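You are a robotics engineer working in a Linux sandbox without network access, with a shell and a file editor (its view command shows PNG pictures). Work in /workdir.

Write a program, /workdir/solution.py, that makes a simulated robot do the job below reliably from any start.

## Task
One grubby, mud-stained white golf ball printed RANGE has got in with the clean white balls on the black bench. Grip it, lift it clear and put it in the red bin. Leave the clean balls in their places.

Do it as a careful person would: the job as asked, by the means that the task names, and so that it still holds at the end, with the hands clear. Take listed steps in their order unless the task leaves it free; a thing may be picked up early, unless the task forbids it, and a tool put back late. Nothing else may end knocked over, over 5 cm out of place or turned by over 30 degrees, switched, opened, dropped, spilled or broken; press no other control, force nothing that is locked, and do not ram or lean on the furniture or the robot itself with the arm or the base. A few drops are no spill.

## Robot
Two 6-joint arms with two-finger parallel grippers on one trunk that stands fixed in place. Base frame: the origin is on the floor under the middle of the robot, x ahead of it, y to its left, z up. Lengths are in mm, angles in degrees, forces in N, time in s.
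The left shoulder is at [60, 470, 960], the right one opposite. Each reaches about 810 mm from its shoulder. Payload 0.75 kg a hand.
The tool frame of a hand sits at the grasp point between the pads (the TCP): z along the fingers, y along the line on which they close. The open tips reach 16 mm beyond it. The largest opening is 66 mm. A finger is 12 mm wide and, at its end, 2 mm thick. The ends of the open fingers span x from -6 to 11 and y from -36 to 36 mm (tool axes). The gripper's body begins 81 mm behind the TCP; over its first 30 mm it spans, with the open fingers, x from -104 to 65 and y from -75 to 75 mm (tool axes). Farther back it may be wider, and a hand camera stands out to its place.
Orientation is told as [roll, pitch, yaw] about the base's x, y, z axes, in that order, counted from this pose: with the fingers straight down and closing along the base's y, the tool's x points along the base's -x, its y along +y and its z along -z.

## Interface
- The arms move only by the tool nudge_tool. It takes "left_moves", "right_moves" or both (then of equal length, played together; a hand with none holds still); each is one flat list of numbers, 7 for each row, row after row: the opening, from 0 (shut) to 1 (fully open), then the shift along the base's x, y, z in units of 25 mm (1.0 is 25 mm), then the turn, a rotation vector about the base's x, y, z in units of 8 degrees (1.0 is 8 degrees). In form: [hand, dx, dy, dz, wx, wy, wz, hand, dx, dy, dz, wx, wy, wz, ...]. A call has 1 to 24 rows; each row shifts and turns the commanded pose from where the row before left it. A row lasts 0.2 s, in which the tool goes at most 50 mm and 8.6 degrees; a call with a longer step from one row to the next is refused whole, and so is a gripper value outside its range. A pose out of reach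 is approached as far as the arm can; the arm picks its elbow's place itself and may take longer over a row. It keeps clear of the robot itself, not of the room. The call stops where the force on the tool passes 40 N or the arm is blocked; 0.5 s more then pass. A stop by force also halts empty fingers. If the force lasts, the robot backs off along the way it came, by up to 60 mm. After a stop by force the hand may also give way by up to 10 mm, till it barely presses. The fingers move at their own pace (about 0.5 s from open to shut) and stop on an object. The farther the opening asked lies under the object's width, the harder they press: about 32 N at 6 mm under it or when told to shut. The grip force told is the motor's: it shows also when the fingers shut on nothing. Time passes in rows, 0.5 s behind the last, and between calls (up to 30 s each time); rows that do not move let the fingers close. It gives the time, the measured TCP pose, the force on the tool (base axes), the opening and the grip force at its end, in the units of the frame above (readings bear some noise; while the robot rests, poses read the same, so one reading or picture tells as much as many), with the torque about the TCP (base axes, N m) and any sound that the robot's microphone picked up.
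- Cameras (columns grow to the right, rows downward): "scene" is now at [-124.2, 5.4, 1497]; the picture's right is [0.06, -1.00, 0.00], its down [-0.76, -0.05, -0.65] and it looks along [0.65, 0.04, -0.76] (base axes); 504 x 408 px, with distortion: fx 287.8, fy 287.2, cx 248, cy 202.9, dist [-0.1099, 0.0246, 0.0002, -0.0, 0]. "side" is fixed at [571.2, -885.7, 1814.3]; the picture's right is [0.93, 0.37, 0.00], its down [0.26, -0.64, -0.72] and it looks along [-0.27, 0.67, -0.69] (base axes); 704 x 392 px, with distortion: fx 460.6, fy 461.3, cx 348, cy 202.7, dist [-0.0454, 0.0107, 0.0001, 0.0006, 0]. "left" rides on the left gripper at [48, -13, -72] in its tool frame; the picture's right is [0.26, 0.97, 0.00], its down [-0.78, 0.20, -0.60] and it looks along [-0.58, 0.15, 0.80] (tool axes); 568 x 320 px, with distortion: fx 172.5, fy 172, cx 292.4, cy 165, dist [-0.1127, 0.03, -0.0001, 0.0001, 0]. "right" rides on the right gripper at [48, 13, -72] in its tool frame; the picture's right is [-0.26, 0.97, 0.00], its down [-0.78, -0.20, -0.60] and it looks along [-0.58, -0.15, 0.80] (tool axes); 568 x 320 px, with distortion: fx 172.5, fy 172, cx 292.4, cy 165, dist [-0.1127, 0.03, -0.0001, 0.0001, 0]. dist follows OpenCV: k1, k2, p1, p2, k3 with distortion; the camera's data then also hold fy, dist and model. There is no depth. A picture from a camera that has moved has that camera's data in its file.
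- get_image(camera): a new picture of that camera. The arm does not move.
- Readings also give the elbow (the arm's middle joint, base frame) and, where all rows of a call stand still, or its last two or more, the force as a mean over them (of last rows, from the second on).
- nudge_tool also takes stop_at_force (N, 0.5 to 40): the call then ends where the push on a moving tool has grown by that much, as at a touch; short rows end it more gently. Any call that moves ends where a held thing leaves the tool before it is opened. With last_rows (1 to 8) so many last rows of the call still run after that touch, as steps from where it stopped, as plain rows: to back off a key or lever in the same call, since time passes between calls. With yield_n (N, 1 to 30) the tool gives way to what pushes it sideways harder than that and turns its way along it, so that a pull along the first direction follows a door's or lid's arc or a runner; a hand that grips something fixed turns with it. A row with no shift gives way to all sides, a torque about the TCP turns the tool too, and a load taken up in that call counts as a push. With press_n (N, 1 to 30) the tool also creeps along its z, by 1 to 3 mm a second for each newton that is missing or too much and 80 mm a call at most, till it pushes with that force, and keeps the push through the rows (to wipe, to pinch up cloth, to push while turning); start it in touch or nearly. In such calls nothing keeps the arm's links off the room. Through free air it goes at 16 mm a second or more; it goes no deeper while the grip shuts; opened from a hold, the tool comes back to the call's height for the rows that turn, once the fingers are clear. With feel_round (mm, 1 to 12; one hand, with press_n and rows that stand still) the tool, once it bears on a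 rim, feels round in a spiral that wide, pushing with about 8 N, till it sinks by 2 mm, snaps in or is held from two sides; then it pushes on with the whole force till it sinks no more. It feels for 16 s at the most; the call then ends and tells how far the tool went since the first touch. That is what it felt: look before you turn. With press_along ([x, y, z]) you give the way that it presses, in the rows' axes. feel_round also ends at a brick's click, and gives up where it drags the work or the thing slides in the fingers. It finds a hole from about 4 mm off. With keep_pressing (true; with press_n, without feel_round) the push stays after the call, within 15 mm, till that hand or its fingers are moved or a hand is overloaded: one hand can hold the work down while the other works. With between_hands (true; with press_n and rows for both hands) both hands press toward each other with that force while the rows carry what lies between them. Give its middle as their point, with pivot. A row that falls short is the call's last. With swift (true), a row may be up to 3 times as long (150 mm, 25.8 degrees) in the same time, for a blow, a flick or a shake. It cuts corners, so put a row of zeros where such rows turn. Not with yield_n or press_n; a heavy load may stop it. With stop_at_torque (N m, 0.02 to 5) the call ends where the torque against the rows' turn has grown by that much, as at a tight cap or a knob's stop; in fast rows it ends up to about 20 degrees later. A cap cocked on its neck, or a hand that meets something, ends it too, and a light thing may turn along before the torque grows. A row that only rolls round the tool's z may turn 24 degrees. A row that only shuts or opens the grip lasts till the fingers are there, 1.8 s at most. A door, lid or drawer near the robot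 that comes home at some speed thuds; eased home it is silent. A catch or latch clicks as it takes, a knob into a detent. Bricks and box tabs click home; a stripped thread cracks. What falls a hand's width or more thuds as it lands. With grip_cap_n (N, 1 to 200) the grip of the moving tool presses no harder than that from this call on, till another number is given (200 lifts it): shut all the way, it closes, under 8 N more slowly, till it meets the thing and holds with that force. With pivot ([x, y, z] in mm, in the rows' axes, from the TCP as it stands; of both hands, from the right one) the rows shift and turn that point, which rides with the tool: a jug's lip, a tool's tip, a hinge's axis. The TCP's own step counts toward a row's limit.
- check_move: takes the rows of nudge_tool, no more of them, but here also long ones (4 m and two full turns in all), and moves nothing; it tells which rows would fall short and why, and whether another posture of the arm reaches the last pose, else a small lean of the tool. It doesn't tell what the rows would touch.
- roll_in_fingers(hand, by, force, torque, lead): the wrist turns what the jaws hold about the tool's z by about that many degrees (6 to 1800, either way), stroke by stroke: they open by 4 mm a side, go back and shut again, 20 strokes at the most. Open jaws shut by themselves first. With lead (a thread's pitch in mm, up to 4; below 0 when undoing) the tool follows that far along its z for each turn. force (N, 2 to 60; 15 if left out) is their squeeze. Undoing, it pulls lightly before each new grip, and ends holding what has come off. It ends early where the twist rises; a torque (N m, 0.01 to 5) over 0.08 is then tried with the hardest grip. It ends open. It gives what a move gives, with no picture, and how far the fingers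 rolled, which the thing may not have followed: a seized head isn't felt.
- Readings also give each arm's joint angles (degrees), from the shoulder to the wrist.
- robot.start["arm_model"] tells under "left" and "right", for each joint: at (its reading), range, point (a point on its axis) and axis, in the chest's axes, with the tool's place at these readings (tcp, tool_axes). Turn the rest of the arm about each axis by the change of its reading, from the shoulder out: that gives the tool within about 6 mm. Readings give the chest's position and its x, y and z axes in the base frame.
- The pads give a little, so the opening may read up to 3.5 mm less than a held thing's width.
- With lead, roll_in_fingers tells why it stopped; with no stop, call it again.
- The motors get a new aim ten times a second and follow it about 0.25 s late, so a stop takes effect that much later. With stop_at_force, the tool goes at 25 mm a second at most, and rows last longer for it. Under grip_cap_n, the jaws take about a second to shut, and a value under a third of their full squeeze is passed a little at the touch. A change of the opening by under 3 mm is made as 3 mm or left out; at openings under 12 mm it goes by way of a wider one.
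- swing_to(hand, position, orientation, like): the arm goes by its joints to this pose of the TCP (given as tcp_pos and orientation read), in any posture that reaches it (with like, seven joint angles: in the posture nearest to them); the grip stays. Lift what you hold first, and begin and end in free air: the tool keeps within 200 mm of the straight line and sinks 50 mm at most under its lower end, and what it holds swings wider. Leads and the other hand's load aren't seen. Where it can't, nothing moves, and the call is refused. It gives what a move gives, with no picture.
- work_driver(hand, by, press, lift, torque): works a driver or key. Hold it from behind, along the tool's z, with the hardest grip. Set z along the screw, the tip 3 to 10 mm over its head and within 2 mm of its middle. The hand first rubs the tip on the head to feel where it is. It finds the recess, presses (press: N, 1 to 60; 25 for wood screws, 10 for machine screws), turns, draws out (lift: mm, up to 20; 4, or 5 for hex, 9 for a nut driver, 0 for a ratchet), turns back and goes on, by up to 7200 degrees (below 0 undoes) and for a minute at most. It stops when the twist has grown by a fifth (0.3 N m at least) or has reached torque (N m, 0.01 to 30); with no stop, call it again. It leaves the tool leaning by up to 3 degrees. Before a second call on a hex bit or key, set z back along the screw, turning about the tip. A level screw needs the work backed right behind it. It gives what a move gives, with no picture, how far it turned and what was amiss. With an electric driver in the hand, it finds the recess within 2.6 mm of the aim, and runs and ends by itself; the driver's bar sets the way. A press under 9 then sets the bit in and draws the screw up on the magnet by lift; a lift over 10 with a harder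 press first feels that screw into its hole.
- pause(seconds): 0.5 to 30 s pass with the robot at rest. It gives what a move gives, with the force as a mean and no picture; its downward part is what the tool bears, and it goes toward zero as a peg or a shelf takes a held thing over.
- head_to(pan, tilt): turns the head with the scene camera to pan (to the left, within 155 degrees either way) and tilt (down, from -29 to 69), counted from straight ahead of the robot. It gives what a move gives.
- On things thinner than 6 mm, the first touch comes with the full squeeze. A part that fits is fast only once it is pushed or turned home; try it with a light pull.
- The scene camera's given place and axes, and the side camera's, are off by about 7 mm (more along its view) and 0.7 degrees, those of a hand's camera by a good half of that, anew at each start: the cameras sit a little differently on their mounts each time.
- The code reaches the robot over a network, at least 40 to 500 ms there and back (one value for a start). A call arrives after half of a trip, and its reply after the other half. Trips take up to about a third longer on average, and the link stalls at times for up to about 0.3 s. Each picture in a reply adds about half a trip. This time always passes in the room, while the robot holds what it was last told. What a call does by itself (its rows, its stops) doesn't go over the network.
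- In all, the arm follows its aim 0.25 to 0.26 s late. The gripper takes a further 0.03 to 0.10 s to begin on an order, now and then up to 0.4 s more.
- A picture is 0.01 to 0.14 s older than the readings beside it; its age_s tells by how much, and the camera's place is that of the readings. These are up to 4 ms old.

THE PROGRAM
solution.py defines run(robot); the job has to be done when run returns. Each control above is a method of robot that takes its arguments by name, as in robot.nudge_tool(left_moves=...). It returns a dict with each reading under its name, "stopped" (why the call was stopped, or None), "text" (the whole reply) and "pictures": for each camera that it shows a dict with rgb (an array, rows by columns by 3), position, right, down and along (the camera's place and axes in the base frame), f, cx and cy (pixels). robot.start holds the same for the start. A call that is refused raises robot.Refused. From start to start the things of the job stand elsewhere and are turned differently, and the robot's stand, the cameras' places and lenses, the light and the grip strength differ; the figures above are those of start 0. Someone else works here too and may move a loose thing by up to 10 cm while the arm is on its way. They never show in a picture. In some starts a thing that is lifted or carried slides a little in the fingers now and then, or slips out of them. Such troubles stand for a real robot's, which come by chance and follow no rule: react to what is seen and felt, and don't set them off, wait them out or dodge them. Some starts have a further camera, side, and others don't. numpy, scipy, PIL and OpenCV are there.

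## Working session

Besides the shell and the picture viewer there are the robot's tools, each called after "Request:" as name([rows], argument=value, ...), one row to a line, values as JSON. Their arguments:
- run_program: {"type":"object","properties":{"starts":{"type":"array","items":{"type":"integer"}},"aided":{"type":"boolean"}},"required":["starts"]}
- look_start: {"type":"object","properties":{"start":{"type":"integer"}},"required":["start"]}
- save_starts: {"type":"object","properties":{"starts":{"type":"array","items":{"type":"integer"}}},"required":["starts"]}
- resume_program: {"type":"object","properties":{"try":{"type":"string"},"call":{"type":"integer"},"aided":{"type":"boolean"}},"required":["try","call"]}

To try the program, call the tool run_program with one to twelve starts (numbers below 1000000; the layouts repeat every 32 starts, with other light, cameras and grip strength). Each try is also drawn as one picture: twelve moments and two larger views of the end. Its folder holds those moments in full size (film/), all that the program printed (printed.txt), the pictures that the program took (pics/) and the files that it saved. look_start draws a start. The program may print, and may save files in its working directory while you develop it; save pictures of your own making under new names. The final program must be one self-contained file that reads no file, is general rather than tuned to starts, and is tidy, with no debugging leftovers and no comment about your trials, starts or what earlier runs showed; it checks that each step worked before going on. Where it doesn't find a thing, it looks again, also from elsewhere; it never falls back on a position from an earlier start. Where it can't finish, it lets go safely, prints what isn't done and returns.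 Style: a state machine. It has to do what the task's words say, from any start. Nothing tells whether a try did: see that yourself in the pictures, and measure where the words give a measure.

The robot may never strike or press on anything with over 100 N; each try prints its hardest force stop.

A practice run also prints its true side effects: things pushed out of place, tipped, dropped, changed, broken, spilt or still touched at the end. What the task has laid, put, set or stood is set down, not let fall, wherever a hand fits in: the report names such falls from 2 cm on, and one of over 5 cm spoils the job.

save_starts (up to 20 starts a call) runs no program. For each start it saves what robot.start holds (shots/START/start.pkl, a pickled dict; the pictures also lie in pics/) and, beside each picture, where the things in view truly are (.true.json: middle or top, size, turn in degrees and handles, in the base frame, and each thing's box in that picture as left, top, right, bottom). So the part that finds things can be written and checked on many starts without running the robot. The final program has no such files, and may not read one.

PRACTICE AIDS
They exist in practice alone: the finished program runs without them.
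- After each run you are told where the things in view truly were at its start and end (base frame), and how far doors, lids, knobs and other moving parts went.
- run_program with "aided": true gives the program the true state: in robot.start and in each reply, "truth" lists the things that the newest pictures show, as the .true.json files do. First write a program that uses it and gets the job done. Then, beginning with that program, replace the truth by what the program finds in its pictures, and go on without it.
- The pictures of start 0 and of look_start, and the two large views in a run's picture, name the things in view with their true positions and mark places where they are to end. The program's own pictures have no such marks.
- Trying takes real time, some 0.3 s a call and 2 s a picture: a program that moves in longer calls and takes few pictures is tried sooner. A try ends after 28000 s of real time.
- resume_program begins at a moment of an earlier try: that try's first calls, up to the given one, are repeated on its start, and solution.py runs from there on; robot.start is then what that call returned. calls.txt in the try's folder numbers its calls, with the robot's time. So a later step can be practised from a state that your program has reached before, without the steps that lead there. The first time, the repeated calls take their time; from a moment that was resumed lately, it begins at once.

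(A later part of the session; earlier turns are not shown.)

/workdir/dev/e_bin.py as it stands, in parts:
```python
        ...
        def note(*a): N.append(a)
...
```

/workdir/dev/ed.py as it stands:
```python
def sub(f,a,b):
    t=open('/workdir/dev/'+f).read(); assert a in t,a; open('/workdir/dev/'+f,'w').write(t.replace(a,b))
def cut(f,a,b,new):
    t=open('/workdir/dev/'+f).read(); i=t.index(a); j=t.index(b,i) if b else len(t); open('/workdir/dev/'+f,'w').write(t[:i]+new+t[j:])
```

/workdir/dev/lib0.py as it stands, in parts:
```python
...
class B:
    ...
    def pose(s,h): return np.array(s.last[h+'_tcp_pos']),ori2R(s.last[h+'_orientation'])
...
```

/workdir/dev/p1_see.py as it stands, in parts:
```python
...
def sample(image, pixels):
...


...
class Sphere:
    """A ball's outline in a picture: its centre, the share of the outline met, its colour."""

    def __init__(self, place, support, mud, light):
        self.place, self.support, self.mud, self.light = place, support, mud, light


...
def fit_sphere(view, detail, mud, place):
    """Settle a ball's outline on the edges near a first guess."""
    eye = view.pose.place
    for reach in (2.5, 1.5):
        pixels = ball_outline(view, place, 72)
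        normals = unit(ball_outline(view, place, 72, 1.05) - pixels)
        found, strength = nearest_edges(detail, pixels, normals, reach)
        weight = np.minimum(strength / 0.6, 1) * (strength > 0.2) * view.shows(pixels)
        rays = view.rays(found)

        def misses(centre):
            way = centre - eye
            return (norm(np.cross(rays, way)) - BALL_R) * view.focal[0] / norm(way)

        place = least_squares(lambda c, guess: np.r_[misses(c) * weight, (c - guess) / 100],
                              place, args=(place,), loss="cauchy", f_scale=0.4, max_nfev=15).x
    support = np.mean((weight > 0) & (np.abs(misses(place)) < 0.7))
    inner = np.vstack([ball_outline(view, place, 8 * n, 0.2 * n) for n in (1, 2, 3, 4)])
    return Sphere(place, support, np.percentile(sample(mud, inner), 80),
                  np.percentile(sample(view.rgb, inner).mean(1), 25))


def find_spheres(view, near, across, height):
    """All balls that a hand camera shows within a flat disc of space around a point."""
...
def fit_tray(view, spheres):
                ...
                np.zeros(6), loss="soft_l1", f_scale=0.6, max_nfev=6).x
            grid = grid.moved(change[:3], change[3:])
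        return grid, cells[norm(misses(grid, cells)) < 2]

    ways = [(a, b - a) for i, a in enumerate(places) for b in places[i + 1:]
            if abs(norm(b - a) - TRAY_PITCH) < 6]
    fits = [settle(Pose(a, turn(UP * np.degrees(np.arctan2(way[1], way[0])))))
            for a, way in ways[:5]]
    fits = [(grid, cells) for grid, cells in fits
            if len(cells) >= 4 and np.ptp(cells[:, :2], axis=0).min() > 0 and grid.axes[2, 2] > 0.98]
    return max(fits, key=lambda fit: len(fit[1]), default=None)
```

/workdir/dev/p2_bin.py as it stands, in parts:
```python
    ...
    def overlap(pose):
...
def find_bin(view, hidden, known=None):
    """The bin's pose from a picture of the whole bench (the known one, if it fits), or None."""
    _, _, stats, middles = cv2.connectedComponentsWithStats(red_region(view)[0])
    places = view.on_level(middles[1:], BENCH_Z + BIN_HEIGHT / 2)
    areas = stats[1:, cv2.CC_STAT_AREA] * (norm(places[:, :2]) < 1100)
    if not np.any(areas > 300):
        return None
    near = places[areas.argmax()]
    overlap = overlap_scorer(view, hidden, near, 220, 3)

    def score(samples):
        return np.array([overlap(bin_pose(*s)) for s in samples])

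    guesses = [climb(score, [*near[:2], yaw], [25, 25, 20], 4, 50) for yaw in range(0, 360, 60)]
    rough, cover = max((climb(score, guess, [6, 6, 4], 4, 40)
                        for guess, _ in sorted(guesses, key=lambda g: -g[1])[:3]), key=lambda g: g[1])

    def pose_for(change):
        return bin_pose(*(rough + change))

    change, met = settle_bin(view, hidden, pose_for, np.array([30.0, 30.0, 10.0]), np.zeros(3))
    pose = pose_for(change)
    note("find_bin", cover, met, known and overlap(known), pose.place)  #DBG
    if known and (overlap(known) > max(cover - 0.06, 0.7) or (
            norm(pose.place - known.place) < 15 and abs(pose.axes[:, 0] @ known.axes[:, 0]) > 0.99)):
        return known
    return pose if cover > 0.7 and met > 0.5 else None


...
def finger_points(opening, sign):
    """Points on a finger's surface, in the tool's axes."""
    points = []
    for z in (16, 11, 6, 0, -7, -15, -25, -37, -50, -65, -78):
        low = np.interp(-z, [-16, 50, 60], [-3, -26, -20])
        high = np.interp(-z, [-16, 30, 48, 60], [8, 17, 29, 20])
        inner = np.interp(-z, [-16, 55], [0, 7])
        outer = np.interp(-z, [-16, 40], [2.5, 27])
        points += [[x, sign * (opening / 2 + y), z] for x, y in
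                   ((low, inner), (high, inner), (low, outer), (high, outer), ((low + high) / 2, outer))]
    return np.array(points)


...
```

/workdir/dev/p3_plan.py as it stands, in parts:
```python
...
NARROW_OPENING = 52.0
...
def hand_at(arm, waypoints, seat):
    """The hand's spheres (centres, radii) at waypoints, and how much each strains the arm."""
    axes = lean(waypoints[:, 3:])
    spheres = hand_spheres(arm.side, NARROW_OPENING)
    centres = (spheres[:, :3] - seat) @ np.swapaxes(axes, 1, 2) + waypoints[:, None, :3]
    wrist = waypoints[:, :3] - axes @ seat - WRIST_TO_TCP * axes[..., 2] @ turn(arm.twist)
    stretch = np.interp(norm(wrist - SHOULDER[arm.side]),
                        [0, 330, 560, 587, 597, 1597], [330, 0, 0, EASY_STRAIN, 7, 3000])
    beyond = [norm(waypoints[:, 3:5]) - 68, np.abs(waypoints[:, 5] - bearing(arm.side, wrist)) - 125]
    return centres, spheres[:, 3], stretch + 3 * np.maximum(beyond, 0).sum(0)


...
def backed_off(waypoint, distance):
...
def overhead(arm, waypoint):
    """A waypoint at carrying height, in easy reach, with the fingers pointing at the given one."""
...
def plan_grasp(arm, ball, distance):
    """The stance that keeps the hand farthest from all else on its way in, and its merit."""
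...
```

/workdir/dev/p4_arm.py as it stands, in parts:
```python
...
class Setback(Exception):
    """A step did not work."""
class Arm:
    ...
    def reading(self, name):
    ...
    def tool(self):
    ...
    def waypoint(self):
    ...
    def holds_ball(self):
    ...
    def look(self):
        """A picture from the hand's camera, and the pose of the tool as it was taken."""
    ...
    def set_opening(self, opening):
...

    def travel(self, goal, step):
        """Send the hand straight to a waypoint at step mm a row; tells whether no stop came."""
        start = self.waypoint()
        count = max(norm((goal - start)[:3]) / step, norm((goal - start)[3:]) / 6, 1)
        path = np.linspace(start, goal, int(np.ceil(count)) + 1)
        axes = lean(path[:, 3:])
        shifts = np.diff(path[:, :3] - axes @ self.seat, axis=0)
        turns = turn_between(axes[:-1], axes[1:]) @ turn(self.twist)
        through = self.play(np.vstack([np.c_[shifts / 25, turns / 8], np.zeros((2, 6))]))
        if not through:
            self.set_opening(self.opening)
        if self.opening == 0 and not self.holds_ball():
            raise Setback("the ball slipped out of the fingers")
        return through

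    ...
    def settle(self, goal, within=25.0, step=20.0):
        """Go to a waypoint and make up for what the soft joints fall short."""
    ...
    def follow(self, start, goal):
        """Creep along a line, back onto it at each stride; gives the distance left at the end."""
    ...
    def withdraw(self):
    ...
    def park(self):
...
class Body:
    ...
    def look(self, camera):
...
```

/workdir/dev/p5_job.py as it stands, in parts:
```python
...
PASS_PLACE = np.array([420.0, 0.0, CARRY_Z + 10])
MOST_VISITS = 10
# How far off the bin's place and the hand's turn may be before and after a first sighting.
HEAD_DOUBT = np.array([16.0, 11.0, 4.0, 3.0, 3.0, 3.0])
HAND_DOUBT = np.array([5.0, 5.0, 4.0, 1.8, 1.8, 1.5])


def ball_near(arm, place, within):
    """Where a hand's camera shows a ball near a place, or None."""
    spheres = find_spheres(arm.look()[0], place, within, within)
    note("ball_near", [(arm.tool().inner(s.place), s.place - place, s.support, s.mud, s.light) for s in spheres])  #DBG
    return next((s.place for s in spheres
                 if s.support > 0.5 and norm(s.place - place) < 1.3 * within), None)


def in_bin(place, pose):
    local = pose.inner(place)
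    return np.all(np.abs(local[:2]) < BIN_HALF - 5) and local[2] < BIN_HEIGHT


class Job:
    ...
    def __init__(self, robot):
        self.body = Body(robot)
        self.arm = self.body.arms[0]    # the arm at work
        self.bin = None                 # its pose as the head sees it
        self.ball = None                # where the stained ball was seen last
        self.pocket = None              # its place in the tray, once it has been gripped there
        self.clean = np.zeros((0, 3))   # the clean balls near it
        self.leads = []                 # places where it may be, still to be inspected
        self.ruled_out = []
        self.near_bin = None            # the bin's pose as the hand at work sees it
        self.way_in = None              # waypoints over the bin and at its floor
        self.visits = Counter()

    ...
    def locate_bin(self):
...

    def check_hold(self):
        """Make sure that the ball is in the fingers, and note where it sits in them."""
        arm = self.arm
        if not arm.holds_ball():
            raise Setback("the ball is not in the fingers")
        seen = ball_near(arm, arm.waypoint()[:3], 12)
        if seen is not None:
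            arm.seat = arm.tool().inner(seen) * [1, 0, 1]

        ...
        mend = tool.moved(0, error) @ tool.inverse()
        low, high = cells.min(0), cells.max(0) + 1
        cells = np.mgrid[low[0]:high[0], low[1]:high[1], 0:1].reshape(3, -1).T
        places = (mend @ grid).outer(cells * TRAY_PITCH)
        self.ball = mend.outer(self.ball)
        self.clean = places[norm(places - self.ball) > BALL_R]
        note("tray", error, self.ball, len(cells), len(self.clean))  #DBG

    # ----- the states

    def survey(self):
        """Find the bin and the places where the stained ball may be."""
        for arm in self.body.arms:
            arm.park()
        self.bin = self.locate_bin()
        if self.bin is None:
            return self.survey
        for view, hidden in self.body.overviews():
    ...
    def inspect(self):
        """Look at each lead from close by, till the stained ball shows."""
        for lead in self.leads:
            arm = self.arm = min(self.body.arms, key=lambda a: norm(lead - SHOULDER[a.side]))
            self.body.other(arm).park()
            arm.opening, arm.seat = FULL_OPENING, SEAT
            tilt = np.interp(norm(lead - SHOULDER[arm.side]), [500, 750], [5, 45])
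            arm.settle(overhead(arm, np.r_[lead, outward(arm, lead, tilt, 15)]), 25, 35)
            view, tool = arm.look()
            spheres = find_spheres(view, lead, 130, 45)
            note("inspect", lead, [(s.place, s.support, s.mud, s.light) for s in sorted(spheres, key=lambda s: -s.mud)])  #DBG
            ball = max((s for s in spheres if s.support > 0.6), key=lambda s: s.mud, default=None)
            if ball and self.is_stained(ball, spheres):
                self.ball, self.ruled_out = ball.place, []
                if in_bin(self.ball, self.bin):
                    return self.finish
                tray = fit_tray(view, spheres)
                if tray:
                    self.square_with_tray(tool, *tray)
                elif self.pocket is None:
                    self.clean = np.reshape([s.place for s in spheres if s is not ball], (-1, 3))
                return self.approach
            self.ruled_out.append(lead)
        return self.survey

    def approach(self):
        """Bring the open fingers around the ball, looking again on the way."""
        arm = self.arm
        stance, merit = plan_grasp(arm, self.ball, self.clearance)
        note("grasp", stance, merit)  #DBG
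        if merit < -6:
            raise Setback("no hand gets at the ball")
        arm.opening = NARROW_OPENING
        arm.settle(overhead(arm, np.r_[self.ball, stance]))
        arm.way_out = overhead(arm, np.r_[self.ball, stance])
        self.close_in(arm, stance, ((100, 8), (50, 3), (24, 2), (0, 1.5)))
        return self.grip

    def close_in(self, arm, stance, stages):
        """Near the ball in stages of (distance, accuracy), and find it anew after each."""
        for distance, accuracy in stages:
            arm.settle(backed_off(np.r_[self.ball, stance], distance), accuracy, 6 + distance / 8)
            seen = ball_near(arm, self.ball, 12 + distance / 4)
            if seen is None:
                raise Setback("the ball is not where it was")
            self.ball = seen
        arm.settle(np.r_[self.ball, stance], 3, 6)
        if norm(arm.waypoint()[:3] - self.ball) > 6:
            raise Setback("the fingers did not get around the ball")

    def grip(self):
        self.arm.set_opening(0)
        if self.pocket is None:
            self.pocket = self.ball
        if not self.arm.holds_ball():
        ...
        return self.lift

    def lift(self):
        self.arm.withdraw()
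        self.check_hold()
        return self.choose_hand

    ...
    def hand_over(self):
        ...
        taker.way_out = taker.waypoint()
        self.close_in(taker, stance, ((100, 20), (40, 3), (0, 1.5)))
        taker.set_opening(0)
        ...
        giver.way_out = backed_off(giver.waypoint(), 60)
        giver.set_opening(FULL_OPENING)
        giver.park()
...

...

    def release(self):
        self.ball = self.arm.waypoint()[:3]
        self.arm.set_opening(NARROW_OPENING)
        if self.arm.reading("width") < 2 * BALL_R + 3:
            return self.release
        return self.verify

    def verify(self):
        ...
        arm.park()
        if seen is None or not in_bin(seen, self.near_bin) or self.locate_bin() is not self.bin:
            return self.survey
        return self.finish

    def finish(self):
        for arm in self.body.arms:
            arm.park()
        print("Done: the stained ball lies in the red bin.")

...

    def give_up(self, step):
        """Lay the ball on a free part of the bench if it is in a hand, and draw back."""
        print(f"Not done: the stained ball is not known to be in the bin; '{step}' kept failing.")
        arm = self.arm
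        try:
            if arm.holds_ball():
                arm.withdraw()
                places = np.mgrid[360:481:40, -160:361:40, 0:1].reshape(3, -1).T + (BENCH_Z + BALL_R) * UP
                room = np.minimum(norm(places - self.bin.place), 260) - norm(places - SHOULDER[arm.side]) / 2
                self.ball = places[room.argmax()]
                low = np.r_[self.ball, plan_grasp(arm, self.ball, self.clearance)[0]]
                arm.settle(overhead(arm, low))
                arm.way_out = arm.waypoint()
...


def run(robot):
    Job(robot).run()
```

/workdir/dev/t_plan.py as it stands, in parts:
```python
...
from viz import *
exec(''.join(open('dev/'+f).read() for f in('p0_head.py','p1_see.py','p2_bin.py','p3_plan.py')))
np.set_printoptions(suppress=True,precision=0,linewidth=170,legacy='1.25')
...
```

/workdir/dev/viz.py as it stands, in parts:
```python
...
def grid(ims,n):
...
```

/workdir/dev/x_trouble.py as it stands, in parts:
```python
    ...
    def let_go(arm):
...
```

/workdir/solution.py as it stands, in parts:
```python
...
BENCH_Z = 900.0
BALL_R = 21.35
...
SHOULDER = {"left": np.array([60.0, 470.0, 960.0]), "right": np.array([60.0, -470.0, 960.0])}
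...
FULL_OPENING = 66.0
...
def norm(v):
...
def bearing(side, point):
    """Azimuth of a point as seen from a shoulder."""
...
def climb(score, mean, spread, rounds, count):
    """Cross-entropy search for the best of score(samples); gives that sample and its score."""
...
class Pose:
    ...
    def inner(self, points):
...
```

```bash
cd /workdir && python3 - <<'E'
exec(open('dev/ed.py').read())
sub('p1_see.py','''    """A ball's outline in a picture: its centre, the share of the outline met, its colour."""

    def __init__(self, place, support, mud, light):
        self.place, self.support, self.mud, self.light = place, support, mud, light
''','''    """A ball seen in a picture: its centre, the share of its outline met, and how muddy it is."""

    def __init__(self, place, support, mud):
        self.place, self.support, self.mud = place, support, mud
''')
sub('p1_see.py','''    return Sphere(place, support, np.percentile(sample(mud, inner), 80),
                  np.percentile(sample(view.rgb, inner).mean(1), 25))''','''    return Sphere(place, support, np.percentile(sample(mud, inner), 80))''')
sub('p1_see.py','''    fits = [(grid, cells) for grid, cells in fits
            if len(cells) >= 4 and np.ptp(cells[:, :2], axis=0).min() > 0 and grid.axes[2, 2] > 0.98]''','''    fits = [(grid, cells) for grid, cells in fits if grid.axes[2, 2] > 0.98
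            and len(cells) >= 4 and np.ptp(cells[:, :2], axis=0).min() > 0]''')
cut('p2_bin.py','''    rough, cover = max((climb(score, guess''','''

    def pose_for(change):
        return bin_pose''','''    guesses.sort(key=lambda fit: -fit[1])
    rough, cover = max((climb(score, guess, [6, 6, 4], 4, 40) for guess, _ in guesses[:3]),
                       key=lambda fit: fit[1])''')
cut('p2_bin.py','''    if known and (overlap(known)''','''    return pose if cover''','''    if known:
        parallel = abs(pose.axes[:, 0] @ known.axes[:, 0]) > 0.99
        alike = parallel and norm(pose.place - known.place) < 15
        if alike or overlap(known) > max(cover - 0.06, 0.7):
            return known
''')
cut('p2_bin.py','''        points += [[x, sign''','''    return np.array(points)''','''        section = (low, inner), (high, inner), (low, outer), (high, outer), ((low + high) / 2, outer)
        points += [[x, sign * (opening / 2 + y), z] for x, y in section]
''')
sub('p2_bin.py','''        section = (low, inner), (high, inner), (low, outer), (high, outer), ((low + high) / 2, outer)
''','''        section = [(low, inner), (high, inner)] + [(x, outer) for x in np.linspace(low, high, 3)]
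''')
sub('p3_plan.py','''    beyond = [norm(waypoints[:, 3:5]) - 68, np.abs(waypoints[:, 5] - bearing(arm.side, wrist)) - 125]
    return centres, spheres[:, 3], stretch + 3 * np.maximum(beyond, 0).sum(0)''','''    tilt, roll = norm(waypoints[:, 3:5]), np.abs(waypoints[:, 5] - bearing(arm.side, wrist))
    return centres, spheres[:, 3], stretch + 3 * np.maximum([tilt - 68, roll - 125], 0).sum(0)''')
sub('p4_arm.py','''    def travel(self, goal, step):''','''    def let_go(self, opening):
        """Open the fingers, and make sure that they are off the ball."""
        for _ in range(3):
            self.set_opening(opening)
            if self.reading("width") > 2 * BALL_R + 3:
                return
        raise Setback(f"the {self.side} fingers did not open")

    def travel(self, goal, step):''')
cut('p5_job.py','def ball_near','def in_bin','''def ball_near(arm, place, within):
    """The ball that a hand's camera shows near a place, or None."""
    spheres = find_spheres(arm.look()[0], place, within, within)
    note("ball_near", [(arm.tool().inner(s.place), s.place - place, s.support, s.mud) for s in spheres])  #DBG
    return next((sphere for sphere in spheres
                 if sphere.support > 0.5 and norm(sphere.place - place) < 1.3 * within), None)


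''')
sub('p5_job.py',', s.mud, s.light)',', s.mud)')
sub('p5_job.py','''        if seen is not None:
            arm.seat = arm.tool().inner(seen) * [1, 0, 1]''','''        if seen:
            arm.seat = arm.tool().inner(seen.place) * [1, 0, 1]''')
sub('p5_job.py','''        self.pocket = None ''','''        self.mud = None                 # how muddy it looked from close by
        self.pocket = None ''')
sub('p5_job.py','self.ball, self.ruled_out = ball.place, []','self.ball, self.mud, self.ruled_out = ball.place, ball.mud, []')
cut('p5_job.py','''        arm.settle(overhead(arm, np.r_[self.ball, stance]))''','''    def grip(self):''','''        start = overhead(arm, np.r_[self.ball, stance])
        arm.settle(start)
        arm.way_out = start
        sightings = self.close_in(arm, stance, PICK_STAGES)
        if max(seen.mud for seen in sightings[-2:]) < 0.3 * self.mud:
            raise Setback("the ball between the fingers looks clean")
        return self.grip

''')
sub('p5_job.py','''    def check_hold(self):''','''    def close_in(self, arm, stance, stages):
        """Bring open fingers around the ball, finding it anew at each stage; gives what was seen."""
        sightings = []
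        for distance, accuracy, doubt in stages:
            arm.settle(backed_off(np.r_[self.ball, stance], distance), accuracy, 6 + distance / 8)
            seen = ball_near(arm, self.ball, doubt) or ball_near(arm, self.ball, doubt)
            if not seen:
                raise Setback("the ball is not where it was")
            self.ball = seen.place
            sightings.append(seen)
        arm.settle(np.r_[self.ball, stance], 3, 6)
        if norm(arm.waypoint()[:3] - self.ball) > 6:
            raise Setback("the fingers did not get around the ball")
        return sightings

    def check_hold(self):''')
sub('p5_job.py','''Bring open fingers around the ball, finding it anew at each stage; gives what was seen.''','''Near the ball with open fingers and find it anew at each stage; gives what was seen.''')
sub('p5_job.py','((100, 20), (40, 3), (0, 1.5))','PASS_STAGES')
sub('p5_job.py','''MOST_VISITS = 10
''','''MOST_VISITS = 10
# Stages of nearing the ball: the distance left, the accuracy asked, how far off the ball may be.
PICK_STAGES = (100, 8, 22), (50, 3, 18), (24, 2, 15), (0, 1.5, 12)
PASS_STAGES = (100, 20, 40), (40, 3, 24), (0, 1.5, 12)
''')
sub('p5_job.py','giver.set_opening(FULL_OPENING)','giver.let_go(FULL_OPENING)')
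sub('p5_job.py','''        self.arm.set_opening(NARROW_OPENING)
        if self.arm.reading("width") < 2 * BALL_R + 3:
            return self.release
''','''        self.arm.let_go(NARROW_OPENING)
''')
sub('p5_job.py','''        if seen is None or not in_bin(seen, self.near_bin) or self.locate_bin() is not self.bin:
            return self.survey
        return self.finish''','''        if seen and in_bin(seen.place, self.near_bin) and self.locate_bin() is self.bin:
            return self.finish
        return self.survey''')
sub('p5_job.py','''    def grip(self):
''','''    def grip(self):
        """Shut the fingers, and check that they stop at the ball's width."""
''')
sub('p5_job.py','''    def lift(self):
''','''    def lift(self):
        """Draw the ball clear along the way by which the hand came."""
''')
sub('p5_job.py','''    def release(self):
''','''    def release(self):
        """Open the fingers just enough to leave the ball on the floor."""
''')
sub('p5_job.py','''    def finish(self):
''','''    def finish(self):
        """End with both hands clear."""
''')
cut('p5_job.py','''    def give_up(self, step):''','''

def run(robot)''','''    def give_up(self, step):
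        """Say what is not done, lay the ball down if it is in a hand, and draw back."""
        print(f"Not done: the stained ball is not known to be in the bin; '{step}' kept failing.")
        try:
            if self.arm.holds_ball():
                self.lay_on_bench()
            for arm in self.body.arms:
                arm.let_go(max(arm.opening, NARROW_OPENING))
                arm.park()
        except (Setback, self.body.robot.Refused) as reason:
            print(f"The hands may not be clear: {reason}")
''')
sub('p5_job.py','''    # ----- the states
''','''    def lay_on_bench(self):
        """Take the ball down to the bench, in front of the trays and away from the bin."""
        arm = self.arm
        arm.withdraw()
        places = np.array([[x, y, BENCH_Z + BALL_R]
                           for x in range(360, 481, 40) for y in range(-160, 361, 40)])
        room = np.minimum(norm(places - self.bin.place), 260)
        self.ball = places[np.argmax(room - norm(places - SHOULDER[arm.side]) / 2)]
        low = np.r_[self.ball, plan_grasp(arm, self.ball, self.clearance)[0]]
        arm.settle(overhead(arm, low))
        arm.way_out = arm.waypoint()
        arm.follow(arm.way_out, low)

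    # ----- the states
''')
E
sh dev/build.sh final && awk 'length>100{print FILENAME":"FNR": "$0}' solution.py; sh dev/build.sh
```

```text
(no output)
```

Request:
run_program(starts=[34,36,47,48,49,50,51,64,65,72,76,109])

```text
start 34: the program ran to its end; ended at 130 s after 71 calls; force stops 0; side effects: none; picture: runs/014_start34/film.png
truly, at the start (base frame, mm): golf ball middle [611.0, -158.0, 945.0], turned 92.0 degrees; reject bin middle [341.0, 33.0, 962.0], turned -4.0 degrees; golf ball middle [611.0, -466.0, 945.0], turned 119.0 degrees; golf ball middle [611.0, 486.0, 945.0], turned 41.0 degrees; golf ball middle [611.0, 435.0, 945.0], turned -161.0 degrees; golf ball middle [611.0, -517.0, 945.0], turned -130.0 degrees; golf ball middle [611.0, -415.0, 945.0], turned 5.0 degrees; golf ball middle [611.0, 537.0, 945.0], turned -124.0 degrees; golf ball middle [611.0, 383.0, 945.0], turned -79.0 degrees; golf ball middle [611.0, -569.0, 945.0], turned 88.0 degrees; golf ball middle [611.0, -363.0, 945.0], turned -52.0 degrees; golf ball middle [611.0, 589.0, 945.0], turned 48.0 degrees; golf ball middle [611.0, -620.0, 945.0], turned 103.0 degrees; golf ball middle [611.0, -312.0, 945.0], turned 159.0 degrees; golf ball middle [611.0, 640.0, 945.0], turned 90.0 degrees; golf ball middle [662.0, -466.0, 945.0], turned 27.0 degrees
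truly, at the end (base frame, mm): golf ball middle [369.0, -5.0, 925.0], turned 33.0 degrees; reject bin middle [341.0, 33.0, 962.0], turned -4.0 degrees; golf ball middle [611.0, 486.0, 945.0], turned 41.0 degrees; golf ball middle [611.0, 435.0, 945.0], turned -161.0 degrees; golf ball middle [611.0, 537.0, 945.0], turned -124.0 degrees; golf ball middle [611.0, 383.0, 945.0], turned -79.0 degrees; golf ball middle [611.0, -466.0, 945.0], turned 119.0 degrees; golf ball middle [611.0, -517.0, 945.0], turned -130.0 degrees; golf ball middle [611.0, -415.0, 945.0], turned 5.0 degrees; golf ball middle [611.0, 589.0, 945.0], turned 48.0 degrees; golf ball middle [611.0, -569.0, 945.0], turned 88.0 degrees; golf ball middle [611.0, -363.0, 945.0], turned -52.0 degrees; golf ball middle [611.0, 640.0, 945.0], turned 90.0 degrees; golf ball middle [611.0, -620.0, 945.0], turned 103.0 degrees; golf ball middle [662.0, 486.0, 945.0], turned 142.0 degrees; golf ball middle [662.0, 435.0, 945.0], turned 140.0 degrees
Done: the stained ball lies in the red bin.

start 36: the program ran to its end; ended at 158 s after 87 calls; force stops 0; side effects: none; picture: runs/014_start36/film.png
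truly, at the start (base frame, mm): golf ball middle [611.0, -158.0, 945.0], turned 92.0 degrees; reject bin middle [362.0, 192.0, 962.0], turned 159.0 degrees; golf ball middle [611.0, 486.0, 945.0], turned 41.0 degrees; golf ball middle [611.0, -466.0, 945.0], turned 119.0 degrees; golf ball middle [611.0, 435.0, 945.0], turned -161.0 degrees; golf ball middle [611.0, -517.0, 945.0], turned -130.0 degrees; golf ball middle [611.0, -415.0, 945.0], turned 5.0 degrees; golf ball middle [611.0, 537.0, 945.0], turned -124.0 degrees; golf ball middle [611.0, 383.0, 945.0], turned -79.0 degrees; golf ball middle [611.0, -569.0, 945.0], turned 88.0 degrees; golf ball middle [611.0, -363.0, 945.0], turned -52.0 degrees; golf ball middle [611.0, 589.0, 945.0], turned 48.0 degrees; golf ball middle [611.0, -620.0, 945.0], turned 103.0 degrees; golf ball middle [611.0, -312.0, 945.0], turned 159.0 degrees; golf ball middle [611.0, 640.0, 945.0], turned 90.0 degrees; golf ball middle [662.0, -466.0, 945.0], turned 27.0 degrees
truly, at the end (base frame, mm): golf ball middle [387.0, 174.0, 925.0], turned 178.0 degrees; reject bin middle [362.0, 192.0, 962.0], turned 159.0 degrees; golf ball middle [611.0, 486.0, 945.0], turned 41.0 degrees; golf ball middle [611.0, 435.0, 945.0], turned -161.0 degrees; golf ball middle [611.0, 537.0, 945.0], turned -124.0 degrees; golf ball middle [611.0, 383.0, 945.0], turned -79.0 degrees; golf ball middle [611.0, -466.0, 945.0], turned 119.0 degrees; golf ball middle [611.0, 589.0, 945.0], turned 48.0 degrees; golf ball middle [611.0, -517.0, 945.0], turned -130.0 degrees; golf ball middle [611.0, -415.0, 945.0], turned 5.0 degrees; golf ball middle [611.0, -569.0, 945.0], turned 88.0 degrees; golf ball middle [611.0, -363.0, 945.0], turned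 -52.0 degrees; golf ball middle [611.0, 640.0, 945.0], turned 90.0 degrees; golf ball middle [662.0, 486.0, 945.0], turned 142.0 degrees; golf ball middle [662.0, 435.0, 945.0], turned 140.0 degrees; golf ball middle [611.0, -620.0, 945.0], turned 103.0 degrees
Done: the stained ball lies in the red bin.

start 47: the program ran to its end; ended at 162 s after 94 calls; force stops 0; side effects: none; picture: runs/014_start47/film.png
truly, at the start (base frame, mm): golf ball middle [611.0, -108.0, 945.0], turned 92.0 degrees; reject bin middle [453.0, 94.0, 962.0], turned 129.0 degrees; golf ball middle [611.0, -467.0, 945.0], turned -130.0 degrees; golf ball middle [611.0, 485.0, 945.0], turned -161.0 degrees; golf ball middle [611.0, 433.0, 945.0], turned -79.0 degrees; golf ball middle [611.0, -519.0, 945.0], turned 88.0 degrees; golf ball middle [611.0, -416.0, 945.0], turned 119.0 degrees; golf ball middle [611.0, 536.0, 945.0], turned 41.0 degrees; golf ball middle [611.0, -570.0, 945.0], turned 103.0 degrees; golf ball middle [611.0, -365.0, 945.0], turned 5.0 degrees; golf ball middle [611.0, 587.0, 945.0], turned -124.0 degrees; golf ball middle [611.0, -313.0, 945.0], turned -52.0 degrees; golf ball middle [611.0, 639.0, 945.0], turned 48.0 degrees; golf ball middle [662.0, -467.0, 945.0], turned -95.0 degrees; golf ball middle [662.0, 485.0, 945.0], turned 140.0 degrees; golf ball middle [662.0, 433.0, 945.0], turned -163.0 degrees
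truly, at the end (base frame, mm): golf ball middle [468.0, 66.0, 925.0], turned 137.0 degrees; reject bin middle [453.0, 94.0, 962.0], turned 129.0 degrees; golf ball middle [611.0, 485.0, 945.0], turned -161.0 degrees; golf ball middle [611.0, 433.0, 945.0], turned -79.0 degrees; golf ball middle [611.0, 536.0, 945.0], turned 41.0 degrees; golf ball middle [611.0, -467.0, 945.0], turned -130.0 degrees; golf ball middle [611.0, -519.0, 945.0], turned 88.0 degrees; golf ball middle [611.0, -416.0, 945.0], turned 119.0 degrees; golf ball middle [611.0, 587.0, 945.0], turned -124.0 degrees; golf ball middle [611.0, -570.0, 945.0], turned 103.0 degrees; golf ball middle [611.0, -365.0, 945.0], turned 5.0 degrees; golf ball middle [611.0, 639.0, 945.0], turned 48.0 degrees; golf ball middle [662.0, 485.0, 945.0], turned 140.0 degrees; golf ball middle [611.0, -313.0, 945.0], turned -52.0 degrees; golf ball middle [662.0, 433.0, 945.0], turned -163.0 degrees; golf ball middle [662.0, 536.0, 945.0], turned 142.0 degrees
Done: the stained ball lies in the red bin.

start 48: the program ran to its end; ended at 117 s after 72 calls; force stops 0; side effects: none; picture: runs/014_start48/film.png
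truly, at the start (base frame, mm): golf ball middle [611.0, -158.0, 945.0], turned 92.0 degrees; reject bin middle [374.0, -27.0, 962.0], turned -118.0 degrees; golf ball middle [611.0, 486.0, 945.0], turned 41.0 degrees; golf ball middle [611.0, 435.0, 945.0], turned -161.0 degrees; golf ball middle [611.0, 537.0, 945.0], turned -124.0 degrees; golf ball middle [611.0, 383.0, 945.0], turned -79.0 degrees; golf ball middle [611.0, 589.0, 945.0], turned 48.0 degrees; golf ball middle [611.0, -209.0, 945.0], turned -128.0 degrees; golf ball middle [611.0, 640.0, 945.0], turned 90.0 degrees; golf ball middle [611.0, -261.0, 945.0], turned 146.0 degrees; golf ball middle [662.0, 486.0, 945.0], turned 142.0 degrees; golf ball middle [662.0, 435.0, 945.0], turned 140.0 degrees; golf ball middle [662.0, 537.0, 945.0], turned 46.0 degrees; golf ball middle [611.0, -312.0, 945.0], turned 159.0 degrees; golf ball middle [662.0, 383.0, 945.0], turned -163.0 degrees; golf ball middle [662.0, 589.0, 945.0], turned -170.0 degrees
truly, at the end (base frame, mm): golf ball middle [355.0, 18.0, 925.0], turned 102.0 degrees; reject bin middle [374.0, -27.0, 962.0], turned -118.0 degrees; golf ball middle [611.0, 486.0, 945.0], turned 41.0 degrees; golf ball middle [611.0, 435.0, 945.0], turned -161.0 degrees; golf ball middle [611.0, 537.0, 945.0], turned -124.0 degrees; golf ball middle [611.0, 383.0, 945.0], turned -79.0 degrees; golf ball middle [611.0, -466.0, 945.0], turned 119.0 degrees; golf ball middle [611.0, 589.0, 945.0], turned 48.0 degrees; golf ball middle [611.0, -517.0, 945.0], turned -130.0 degrees; golf ball middle [611.0, -415.0, 945.0], turned 5.0 degrees; golf ball middle [611.0, -569.0, 945.0], turned 88.0 degrees; golf ball middle [611.0, -363.0, 945.0], turned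 -52.0 degrees; golf ball middle [611.0, 640.0, 945.0], turned 90.0 degrees; golf ball middle [662.0, 486.0, 945.0], turned 142.0 degrees; golf ball middle [662.0, 435.0, 945.0], turned 140.0 degrees; golf ball middle [611.0, -620.0, 945.0], turned 103.0 degrees
Done: the stained ball lies in the red bin.

start 49: the program ran to its end; ended at 140 s after 84 calls; force stops 0; side effects: none; picture: runs/014_start49/film.png
truly, at the start (base frame, mm): golf ball middle [611.0, -158.0, 945.0], turned 92.0 degrees; reject bin middle [368.0, 191.0, 962.0], turned 110.0 degrees; golf ball middle [611.0, -466.0, 945.0], turned 119.0 degrees; golf ball middle [611.0, 486.0, 945.0], turned 41.0 degrees; golf ball middle [611.0, 435.0, 945.0], turned -161.0 degrees; golf ball middle [611.0, -517.0, 945.0], turned -130.0 degrees; golf ball middle [611.0, -415.0, 945.0], turned 5.0 degrees; golf ball middle [611.0, 537.0, 945.0], turned -124.0 degrees; golf ball middle [611.0, 383.0, 945.0], turned -79.0 degrees; golf ball middle [611.0, -569.0, 945.0], turned 88.0 degrees; golf ball middle [611.0, -363.0, 945.0], turned -52.0 degrees; golf ball middle [611.0, 589.0, 945.0], turned 48.0 degrees; golf ball middle [611.0, -620.0, 945.0], turned 103.0 degrees; golf ball middle [611.0, -312.0, 945.0], turned 159.0 degrees; golf ball middle [611.0, 640.0, 945.0], turned 90.0 degrees; golf ball middle [662.0, -466.0, 945.0], turned 27.0 degrees
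truly, at the end (base frame, mm): golf ball middle [416.0, 177.0, 925.0], turned 128.0 degrees; reject bin middle [368.0, 191.0, 962.0], turned 110.0 degrees; golf ball middle [611.0, 486.0, 945.0], turned 41.0 degrees; golf ball middle [611.0, 435.0, 945.0], turned -161.0 degrees; golf ball middle [611.0, 537.0, 945.0], turned -124.0 degrees; golf ball middle [611.0, 383.0, 945.0], turned -79.0 degrees; golf ball middle [611.0, -466.0, 945.0], turned 119.0 degrees; golf ball middle [611.0, 589.0, 945.0], turned 48.0 degrees; golf ball middle [611.0, -517.0, 945.0], turned -130.0 degrees; golf ball middle [611.0, -415.0, 945.0], turned 5.0 degrees; golf ball middle [611.0, -569.0, 945.0], turned 88.0 degrees; golf ball middle [611.0, -363.0, 945.0], turned -52.0 degrees; golf ball middle [611.0, 640.0, 945.0], turned 90.0 degrees; golf ball middle [662.0, 486.0, 945.0], turned 142.0 degrees; golf ball middle [662.0, 435.0, 945.0], turned 140.0 degrees; golf ball middle [611.0, -620.0, 945.0], turned 103.0 degrees
Done: the stained ball lies in the red bin.

start 50: the program ran to its end; ended at 160 s after 91 calls; force stops 0; side effects: none; picture: runs/014_start50/film.png
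truly, at the start (base frame, mm): golf ball middle [661.0, -158.0, 945.0], turned 92.0 degrees; reject bin middle [465.0, 25.0, 962.0], turned 30.0 degrees; golf ball middle [661.0, -466.0, 945.0], turned 119.0 degrees; golf ball middle [661.0, 486.0, 945.0], turned 41.0 degrees; golf ball middle [661.0, 435.0, 945.0], turned -161.0 degrees; golf ball middle [661.0, -517.0, 945.0], turned -130.0 degrees; golf ball middle [661.0, -415.0, 945.0], turned 5.0 degrees; golf ball middle [661.0, 537.0, 945.0], turned -124.0 degrees; golf ball middle [661.0, 383.0, 945.0], turned -79.0 degrees; golf ball middle [661.0, -569.0, 945.0], turned 88.0 degrees; golf ball middle [661.0, -363.0, 945.0], turned -52.0 degrees; golf ball middle [661.0, 589.0, 945.0], turned 48.0 degrees; golf ball middle [661.0, -620.0, 945.0], turned 103.0 degrees; golf ball middle [661.0, -312.0, 945.0], turned 159.0 degrees
truly, at the end (base frame, mm): golf ball middle [475.0, -6.0, 925.0], turned 71.0 degrees; reject bin middle [465.0, 25.0, 962.0], turned 30.0 degrees; golf ball middle [661.0, -466.0, 945.0], turned 119.0 degrees; golf ball middle [661.0, 486.0, 945.0], turned 41.0 degrees; golf ball middle [661.0, -517.0, 945.0], turned -130.0 degrees; golf ball middle [661.0, 435.0, 945.0], turned -161.0 degrees; golf ball middle [661.0, -415.0, 945.0], turned 5.0 degrees; golf ball middle [661.0, 537.0, 945.0], turned -124.0 degrees; golf ball middle [661.0, -569.0, 945.0], turned 88.0 degrees
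Done: the stained ball lies in the red bin.

start 51: the program ran to its end; ended at 151 s after 93 calls; force stops 0; side effects: none; picture: runs/014_start51/film.png
truly, at the start (base frame, mm): golf ball middle [611.0, -208.0, 945.0], turned 92.0 degrees; reject bin middle [405.0, 19.0, 962.0], turned 67.0 degrees; golf ball middle [611.0, 487.0, 945.0], turned -124.0 degrees; golf ball middle [611.0, 436.0, 945.0], turned 41.0 degrees; golf ball middle [611.0, 539.0, 945.0], turned 48.0 degrees; golf ball middle [611.0, 385.0, 945.0], turned -161.0 degrees; golf ball middle [611.0, 590.0, 945.0], turned 90.0 degrees; golf ball middle [611.0, 333.0, 945.0], turned -79.0 degrees; golf ball middle [611.0, 642.0, 945.0], turned -77.0 degrees; golf ball middle [611.0, -259.0, 945.0], turned -128.0 degrees; golf ball middle [662.0, 487.0, 945.0], turned 46.0 degrees; golf ball middle [662.0, 436.0, 945.0], turned 142.0 degrees; golf ball middle [662.0, 539.0, 945.0], turned -170.0 degrees; golf ball middle [611.0, -311.0, 945.0], turned 146.0 degrees; golf ball middle [662.0, 385.0, 945.0], turned 140.0 degrees; golf ball middle [662.0, 590.0, 945.0], turned -139.0 degrees
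truly, at the end (base frame, mm): golf ball middle [405.0, -16.0, 925.0], turned 96.0 degrees; reject bin middle [405.0, 19.0, 962.0], turned 67.0 degrees; golf ball middle [611.0, 487.0, 945.0], turned -124.0 degrees; golf ball middle [611.0, -465.0, 945.0], turned 5.0 degrees; golf ball middle [611.0, 436.0, 945.0], turned 41.0 degrees; golf ball middle [611.0, -516.0, 945.0], turned 119.0 degrees; golf ball middle [611.0, 539.0, 945.0], turned 48.0 degrees; golf ball middle [611.0, -413.0, 945.0], turned -52.0 degrees; golf ball middle [611.0, 385.0, 945.0], turned -161.0 degrees; golf ball middle [611.0, -567.0, 945.0], turned -130.0 degrees; golf ball middle [611.0, -362.0, 945.0], turned 159.0 degrees; golf ball middle [611.0, 590.0, 945.0], turned 90.0 degrees; golf ball middle [611.0, 333.0, 945.0], turned -79.0 degrees; golf ball middle [611.0, -619.0, 945.0], turned 88.0 degrees; golf ball middle [611.0, -311.0, 945.0], turned 146.0 degrees; golf ball middle [611.0, 642.0, 945.0], turned -77.0 degrees
Done: the stained ball lies in the red bin.

start 64: the program ran to its end; ended at 147 s after 95 calls; force stops 0; side effects: none; picture: runs/014_start64/film.png
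truly, at the start (base frame, mm): golf ball middle [611.0, -208.0, 945.0], turned 92.0 degrees; reject bin middle [440.0, 81.0, 962.0], turned 44.0 degrees; golf ball middle [611.0, -465.0, 945.0], turned 5.0 degrees; golf ball middle [611.0, 487.0, 945.0], turned -124.0 degrees; golf ball middle [611.0, -516.0, 945.0], turned 119.0 degrees; golf ball middle [611.0, 436.0, 945.0], turned 41.0 degrees; golf ball middle [611.0, -413.0, 945.0], turned -52.0 degrees; golf ball middle [611.0, 539.0, 945.0], turned 48.0 degrees; golf ball middle [611.0, 385.0, 945.0], turned -161.0 degrees; golf ball middle [611.0, -567.0, 945.0], turned -130.0 degrees; golf ball middle [611.0, -362.0, 945.0], turned 159.0 degrees; golf ball middle [611.0, 590.0, 945.0], turned 90.0 degrees; golf ball middle [611.0, 333.0, 945.0], turned -79.0 degrees; golf ball middle [611.0, -619.0, 945.0], turned 88.0 degrees; golf ball middle [611.0, -311.0, 945.0], turned 146.0 degrees; golf ball middle [611.0, 642.0, 945.0], turned -77.0 degrees
truly, at the end (base frame, mm): golf ball middle [421.0, 58.0, 925.0], turned 62.0 degrees; reject bin middle [440.0, 81.0, 962.0], turned 44.0 degrees; golf ball middle [611.0, 487.0, 945.0], turned -124.0 degrees; golf ball middle [611.0, 436.0, 945.0], turned 41.0 degrees; golf ball middle [611.0, -465.0, 945.0], turned 5.0 degrees; golf ball middle [611.0, 539.0, 945.0], turned 48.0 degrees; golf ball middle [611.0, -516.0, 945.0], turned 119.0 degrees; golf ball middle [611.0, -413.0, 945.0], turned -52.0 degrees; golf ball middle [611.0, 385.0, 945.0], turned -161.0 degrees; golf ball middle [611.0, -567.0, 945.0], turned -130.0 degrees; golf ball middle [611.0, 590.0, 945.0], turned 90.0 degrees; golf ball middle [611.0, -362.0, 945.0], turned 159.0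 degrees; golf ball middle [611.0, 333.0, 945.0], turned -79.0 degrees; golf ball middle [611.0, -619.0, 945.0], turned 88.0 degrees; golf ball middle [611.0, 642.0, 945.0], turned -77.0 degrees; golf ball middle [611.0, -311.0, 945.0], turned 146.0 degrees
Done: the stained ball lies in the red bin.

start 65: the program ran to its end; ended at 151 s after 96 calls; force stops 0; side effects: none; picture: runs/014_start65/film.png
truly, at the start (base frame, mm): golf ball middle [661.0, -208.0, 945.0], turned 92.0 degrees; reject bin middle [572.0, 80.0, 962.0], turned -87.0 degrees; golf ball middle [661.0, 487.0, 945.0], turned -124.0 degrees; golf ball middle [661.0, 436.0, 945.0], turned 41.0 degrees; golf ball middle [661.0, 539.0, 945.0], turned 48.0 degrees; golf ball middle [661.0, 385.0, 945.0], turned -161.0 degrees; golf ball middle [661.0, 590.0, 945.0], turned 90.0 degrees; golf ball middle [661.0, 333.0, 945.0], turned -79.0 degrees
truly, at the end (base frame, mm): golf ball middle [562.0, 53.0, 925.0], turned 132.0 degrees; reject bin middle [572.0, 80.0, 963.0], turned -87.0 degrees; golf ball middle [661.0, -465.0, 945.0], turned 5.0 degrees; golf ball middle [661.0, -516.0, 945.0], turned 119.0 degrees; golf ball middle [661.0, 487.0, 945.0], turned -124.0 degrees; golf ball middle [661.0, -413.0, 945.0], turned -52.0 degrees; golf ball middle [661.0, 436.0, 945.0], turned 41.0 degrees; golf ball middle [661.0, 539.0, 945.0], turned 48.0 degrees; golf ball middle [661.0, -567.0, 945.0], turned -130.0 degrees; golf ball middle [661.0, 385.0, 945.0], turned -161.0 degrees; golf ball middle [661.0, -362.0, 945.0], turned 159.0 degrees
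Done: the stained ball lies in the red bin.

start 72: the program ran to its end; ended at 167 s after 105 calls; force stops 1, the hardest at 40 N; side effects: none; picture: runs/014_start72/film.png
truly, at the start (base frame, mm): golf ball middle [611.0, -258.0, 945.0], turned 92.0 degrees; reject bin middle [511.0, 28.0, 962.0], turned 4.0 degrees; golf ball middle [611.0, 489.0, 945.0], turned 48.0 degrees; golf ball middle [611.0, 437.0, 945.0], turned -124.0 degrees; golf ball middle [611.0, 540.0, 945.0], turned 90.0 degrees; golf ball middle [611.0, 386.0, 945.0], turned 41.0 degrees; golf ball middle [611.0, 592.0, 945.0], turned -77.0 degrees; golf ball middle [611.0, 335.0, 945.0], turned -161.0 degrees; golf ball middle [611.0, 643.0, 945.0], turned -55.0 degrees; golf ball middle [662.0, 489.0, 945.0], turned -170.0 degrees; golf ball middle [611.0, 283.0, 945.0], turned -79.0 degrees; golf ball middle [662.0, 437.0, 945.0], turned 46.0 degrees; golf ball middle [611.0, -309.0, 945.0], turned -128.0 degrees; golf ball middle [662.0, 540.0, 945.0], turned -139.0 degrees; golf ball middle [662.0, 386.0, 945.0], turned 142.0 degrees; golf ball middle [662.0, 592.0, 945.0], turned 27.0 degrees
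truly, at the end (base frame, mm): golf ball middle [516.0, -19.0, 925.0], turned 65.0 degrees; reject bin middle [511.0, 28.0, 963.0], turned 4.0 degrees; golf ball middle [611.0, -463.0, 945.0], turned -52.0 degrees; golf ball middle [611.0, -515.0, 945.0], turned 5.0 degrees; golf ball middle [611.0, 489.0, 945.0], turned 48.0 degrees; golf ball middle [611.0, -412.0, 945.0], turned 159.0 degrees; golf ball middle [611.0, 437.0, 945.0], turned -124.0 degrees; golf ball middle [611.0, 540.0, 945.0], turned 90.0 degrees; golf ball middle [611.0, -566.0, 945.0], turned 119.0 degrees; golf ball middle [611.0, 386.0, 945.0], turned 41.0 degrees; golf ball middle [611.0, -361.0, 945.0], turned 146.0 degrees; golf ball middle [611.0, 592.0, 945.0], turned -77.0 degrees; golf ball middle [611.0, -617.0, 945.0], turned -130.0 degrees; golf ball middle [611.0, 335.0, 945.0], turned -161.0 degrees; golf ball middle [611.0, -309.0, 945.0], turned -128.0 degrees; golf ball middle [611.0, 643.0, 945.0], turned -55.0 degrees
Done: the stained ball lies in the red bin.

start 76: the program ran to its end; ended at 164 s after 103 calls; force stops 0; side effects: none; picture: runs/014_start76/film.png
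truly, at the start (base frame, mm): golf ball middle [661.0, -308.0, 945.0], turned 92.0 degrees; reject bin middle [472.0, 61.0, 962.0], turned -59.0 degrees; golf ball middle [661.0, 490.0, 945.0], turned 90.0 degrees; golf ball middle [661.0, 439.0, 945.0], turned 48.0 degrees; golf ball middle [661.0, 542.0, 945.0], turned -77.0 degrees; golf ball middle [661.0, 387.0, 945.0], turned -124.0 degrees; golf ball middle [661.0, 593.0, 945.0], turned -55.0 degrees; golf ball middle [661.0, 336.0, 945.0], turned 41.0 degrees
truly, at the end (base frame, mm): golf ball middle [461.0, 20.0, 925.0], turned -154.0 degrees; reject bin middle [472.0, 61.0, 962.0], turned -59.0 degrees; golf ball middle [661.0, 490.0, 945.0], turned 90.0 degrees; golf ball middle [661.0, 439.0, 945.0], turned 48.0 degrees; golf ball middle [661.0, -462.0, 945.0], turned 159.0 degrees; golf ball middle [661.0, -513.0, 945.0], turned -52.0 degrees; golf ball middle [661.0, 542.0, 945.0], turned -77.0 degrees; golf ball middle [661.0, -411.0, 945.0], turned 146.0 degrees; golf ball middle [661.0, 387.0, 945.0], turned -124.0 degrees; golf ball middle [661.0, -565.0, 945.0], turned 5.0 degrees
Done: the stained ball lies in the red bin.

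start 109: the program ran to its end; ended at 290 s after 203 calls; force stops 5, the hardest at 40 N; side effects: none; picture: runs/014_start109/film.png
truly, at the start (base frame, mm): golf ball middle [611.0, -158.0, 945.0], turned 92.0 degrees; reject bin middle [647.0, 70.0, 962.0], turned 90.0 degrees; golf ball middle [611.0, 486.0, 945.0], turned 41.0 degrees; golf ball middle [611.0, -466.0, 945.0], turned 119.0 degrees; golf ball middle [611.0, 435.0, 945.0], turned -161.0 degrees; golf ball middle [611.0, -517.0, 945.0], turned -130.0 degrees; golf ball middle [611.0, -415.0, 945.0], turned 5.0 degrees; golf ball middle [611.0, 537.0, 945.0], turned -124.0 degrees; golf ball middle [611.0, 383.0, 945.0], turned -79.0 degrees; golf ball middle [611.0, -569.0, 945.0], turned 88.0 degrees; golf ball middle [611.0, -363.0, 945.0], turned -52.0 degrees; golf ball middle [611.0, 589.0, 945.0], turned 48.0 degrees; golf ball middle [611.0, -620.0, 945.0], turned 103.0 degrees; golf ball middle [611.0, -312.0, 945.0], turned 159.0 degrees; golf ball middle [611.0, 640.0, 945.0], turned 90.0 degrees; golf ball middle [662.0, 486.0, 945.0], turned 142.0 degrees
truly, at the end (base frame, mm): golf ball middle [570.0, 95.0, 925.0], turned 92.0 degrees; reject bin middle [636.0, 77.0, 962.0], turned 87.0 degrees; golf ball middle [611.0, -466.0, 945.0], turned 119.0 degrees; golf ball middle [611.0, -517.0, 945.0], turned -130.0 degrees; golf ball middle [611.0, -415.0, 945.0], turned 5.0 degrees; golf ball middle [611.0, 486.0, 945.0], turned 41.0 degrees; golf ball middle [611.0, 435.0, 945.0], turned -161.0 degrees; golf ball middle [611.0, 537.0, 945.0], turned -124.0 degrees; golf ball middle [611.0, -569.0, 945.0], turned 88.0 degrees; golf ball middle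 [611.0, -363.0, 945.0], turned -52.0 degrees; golf ball middle [611.0, 383.0, 945.0], turned -79.0 degrees; golf ball middle [611.0, 589.0, 945.0], turned 48.0 degrees; golf ball middle [611.0, -620.0, 945.0], turned 103.0 degrees; golf ball middle [611.0, -312.0, 945.0], turned 159.0 degrees; golf ball middle [611.0, 640.0, 945.0], turned 90.0 degrees; golf ball middle [662.0, -466.0, 945.0], turned 27.0 degrees
Not done: the stained ball is not known to be in the bin; 'survey' kept failing.
```

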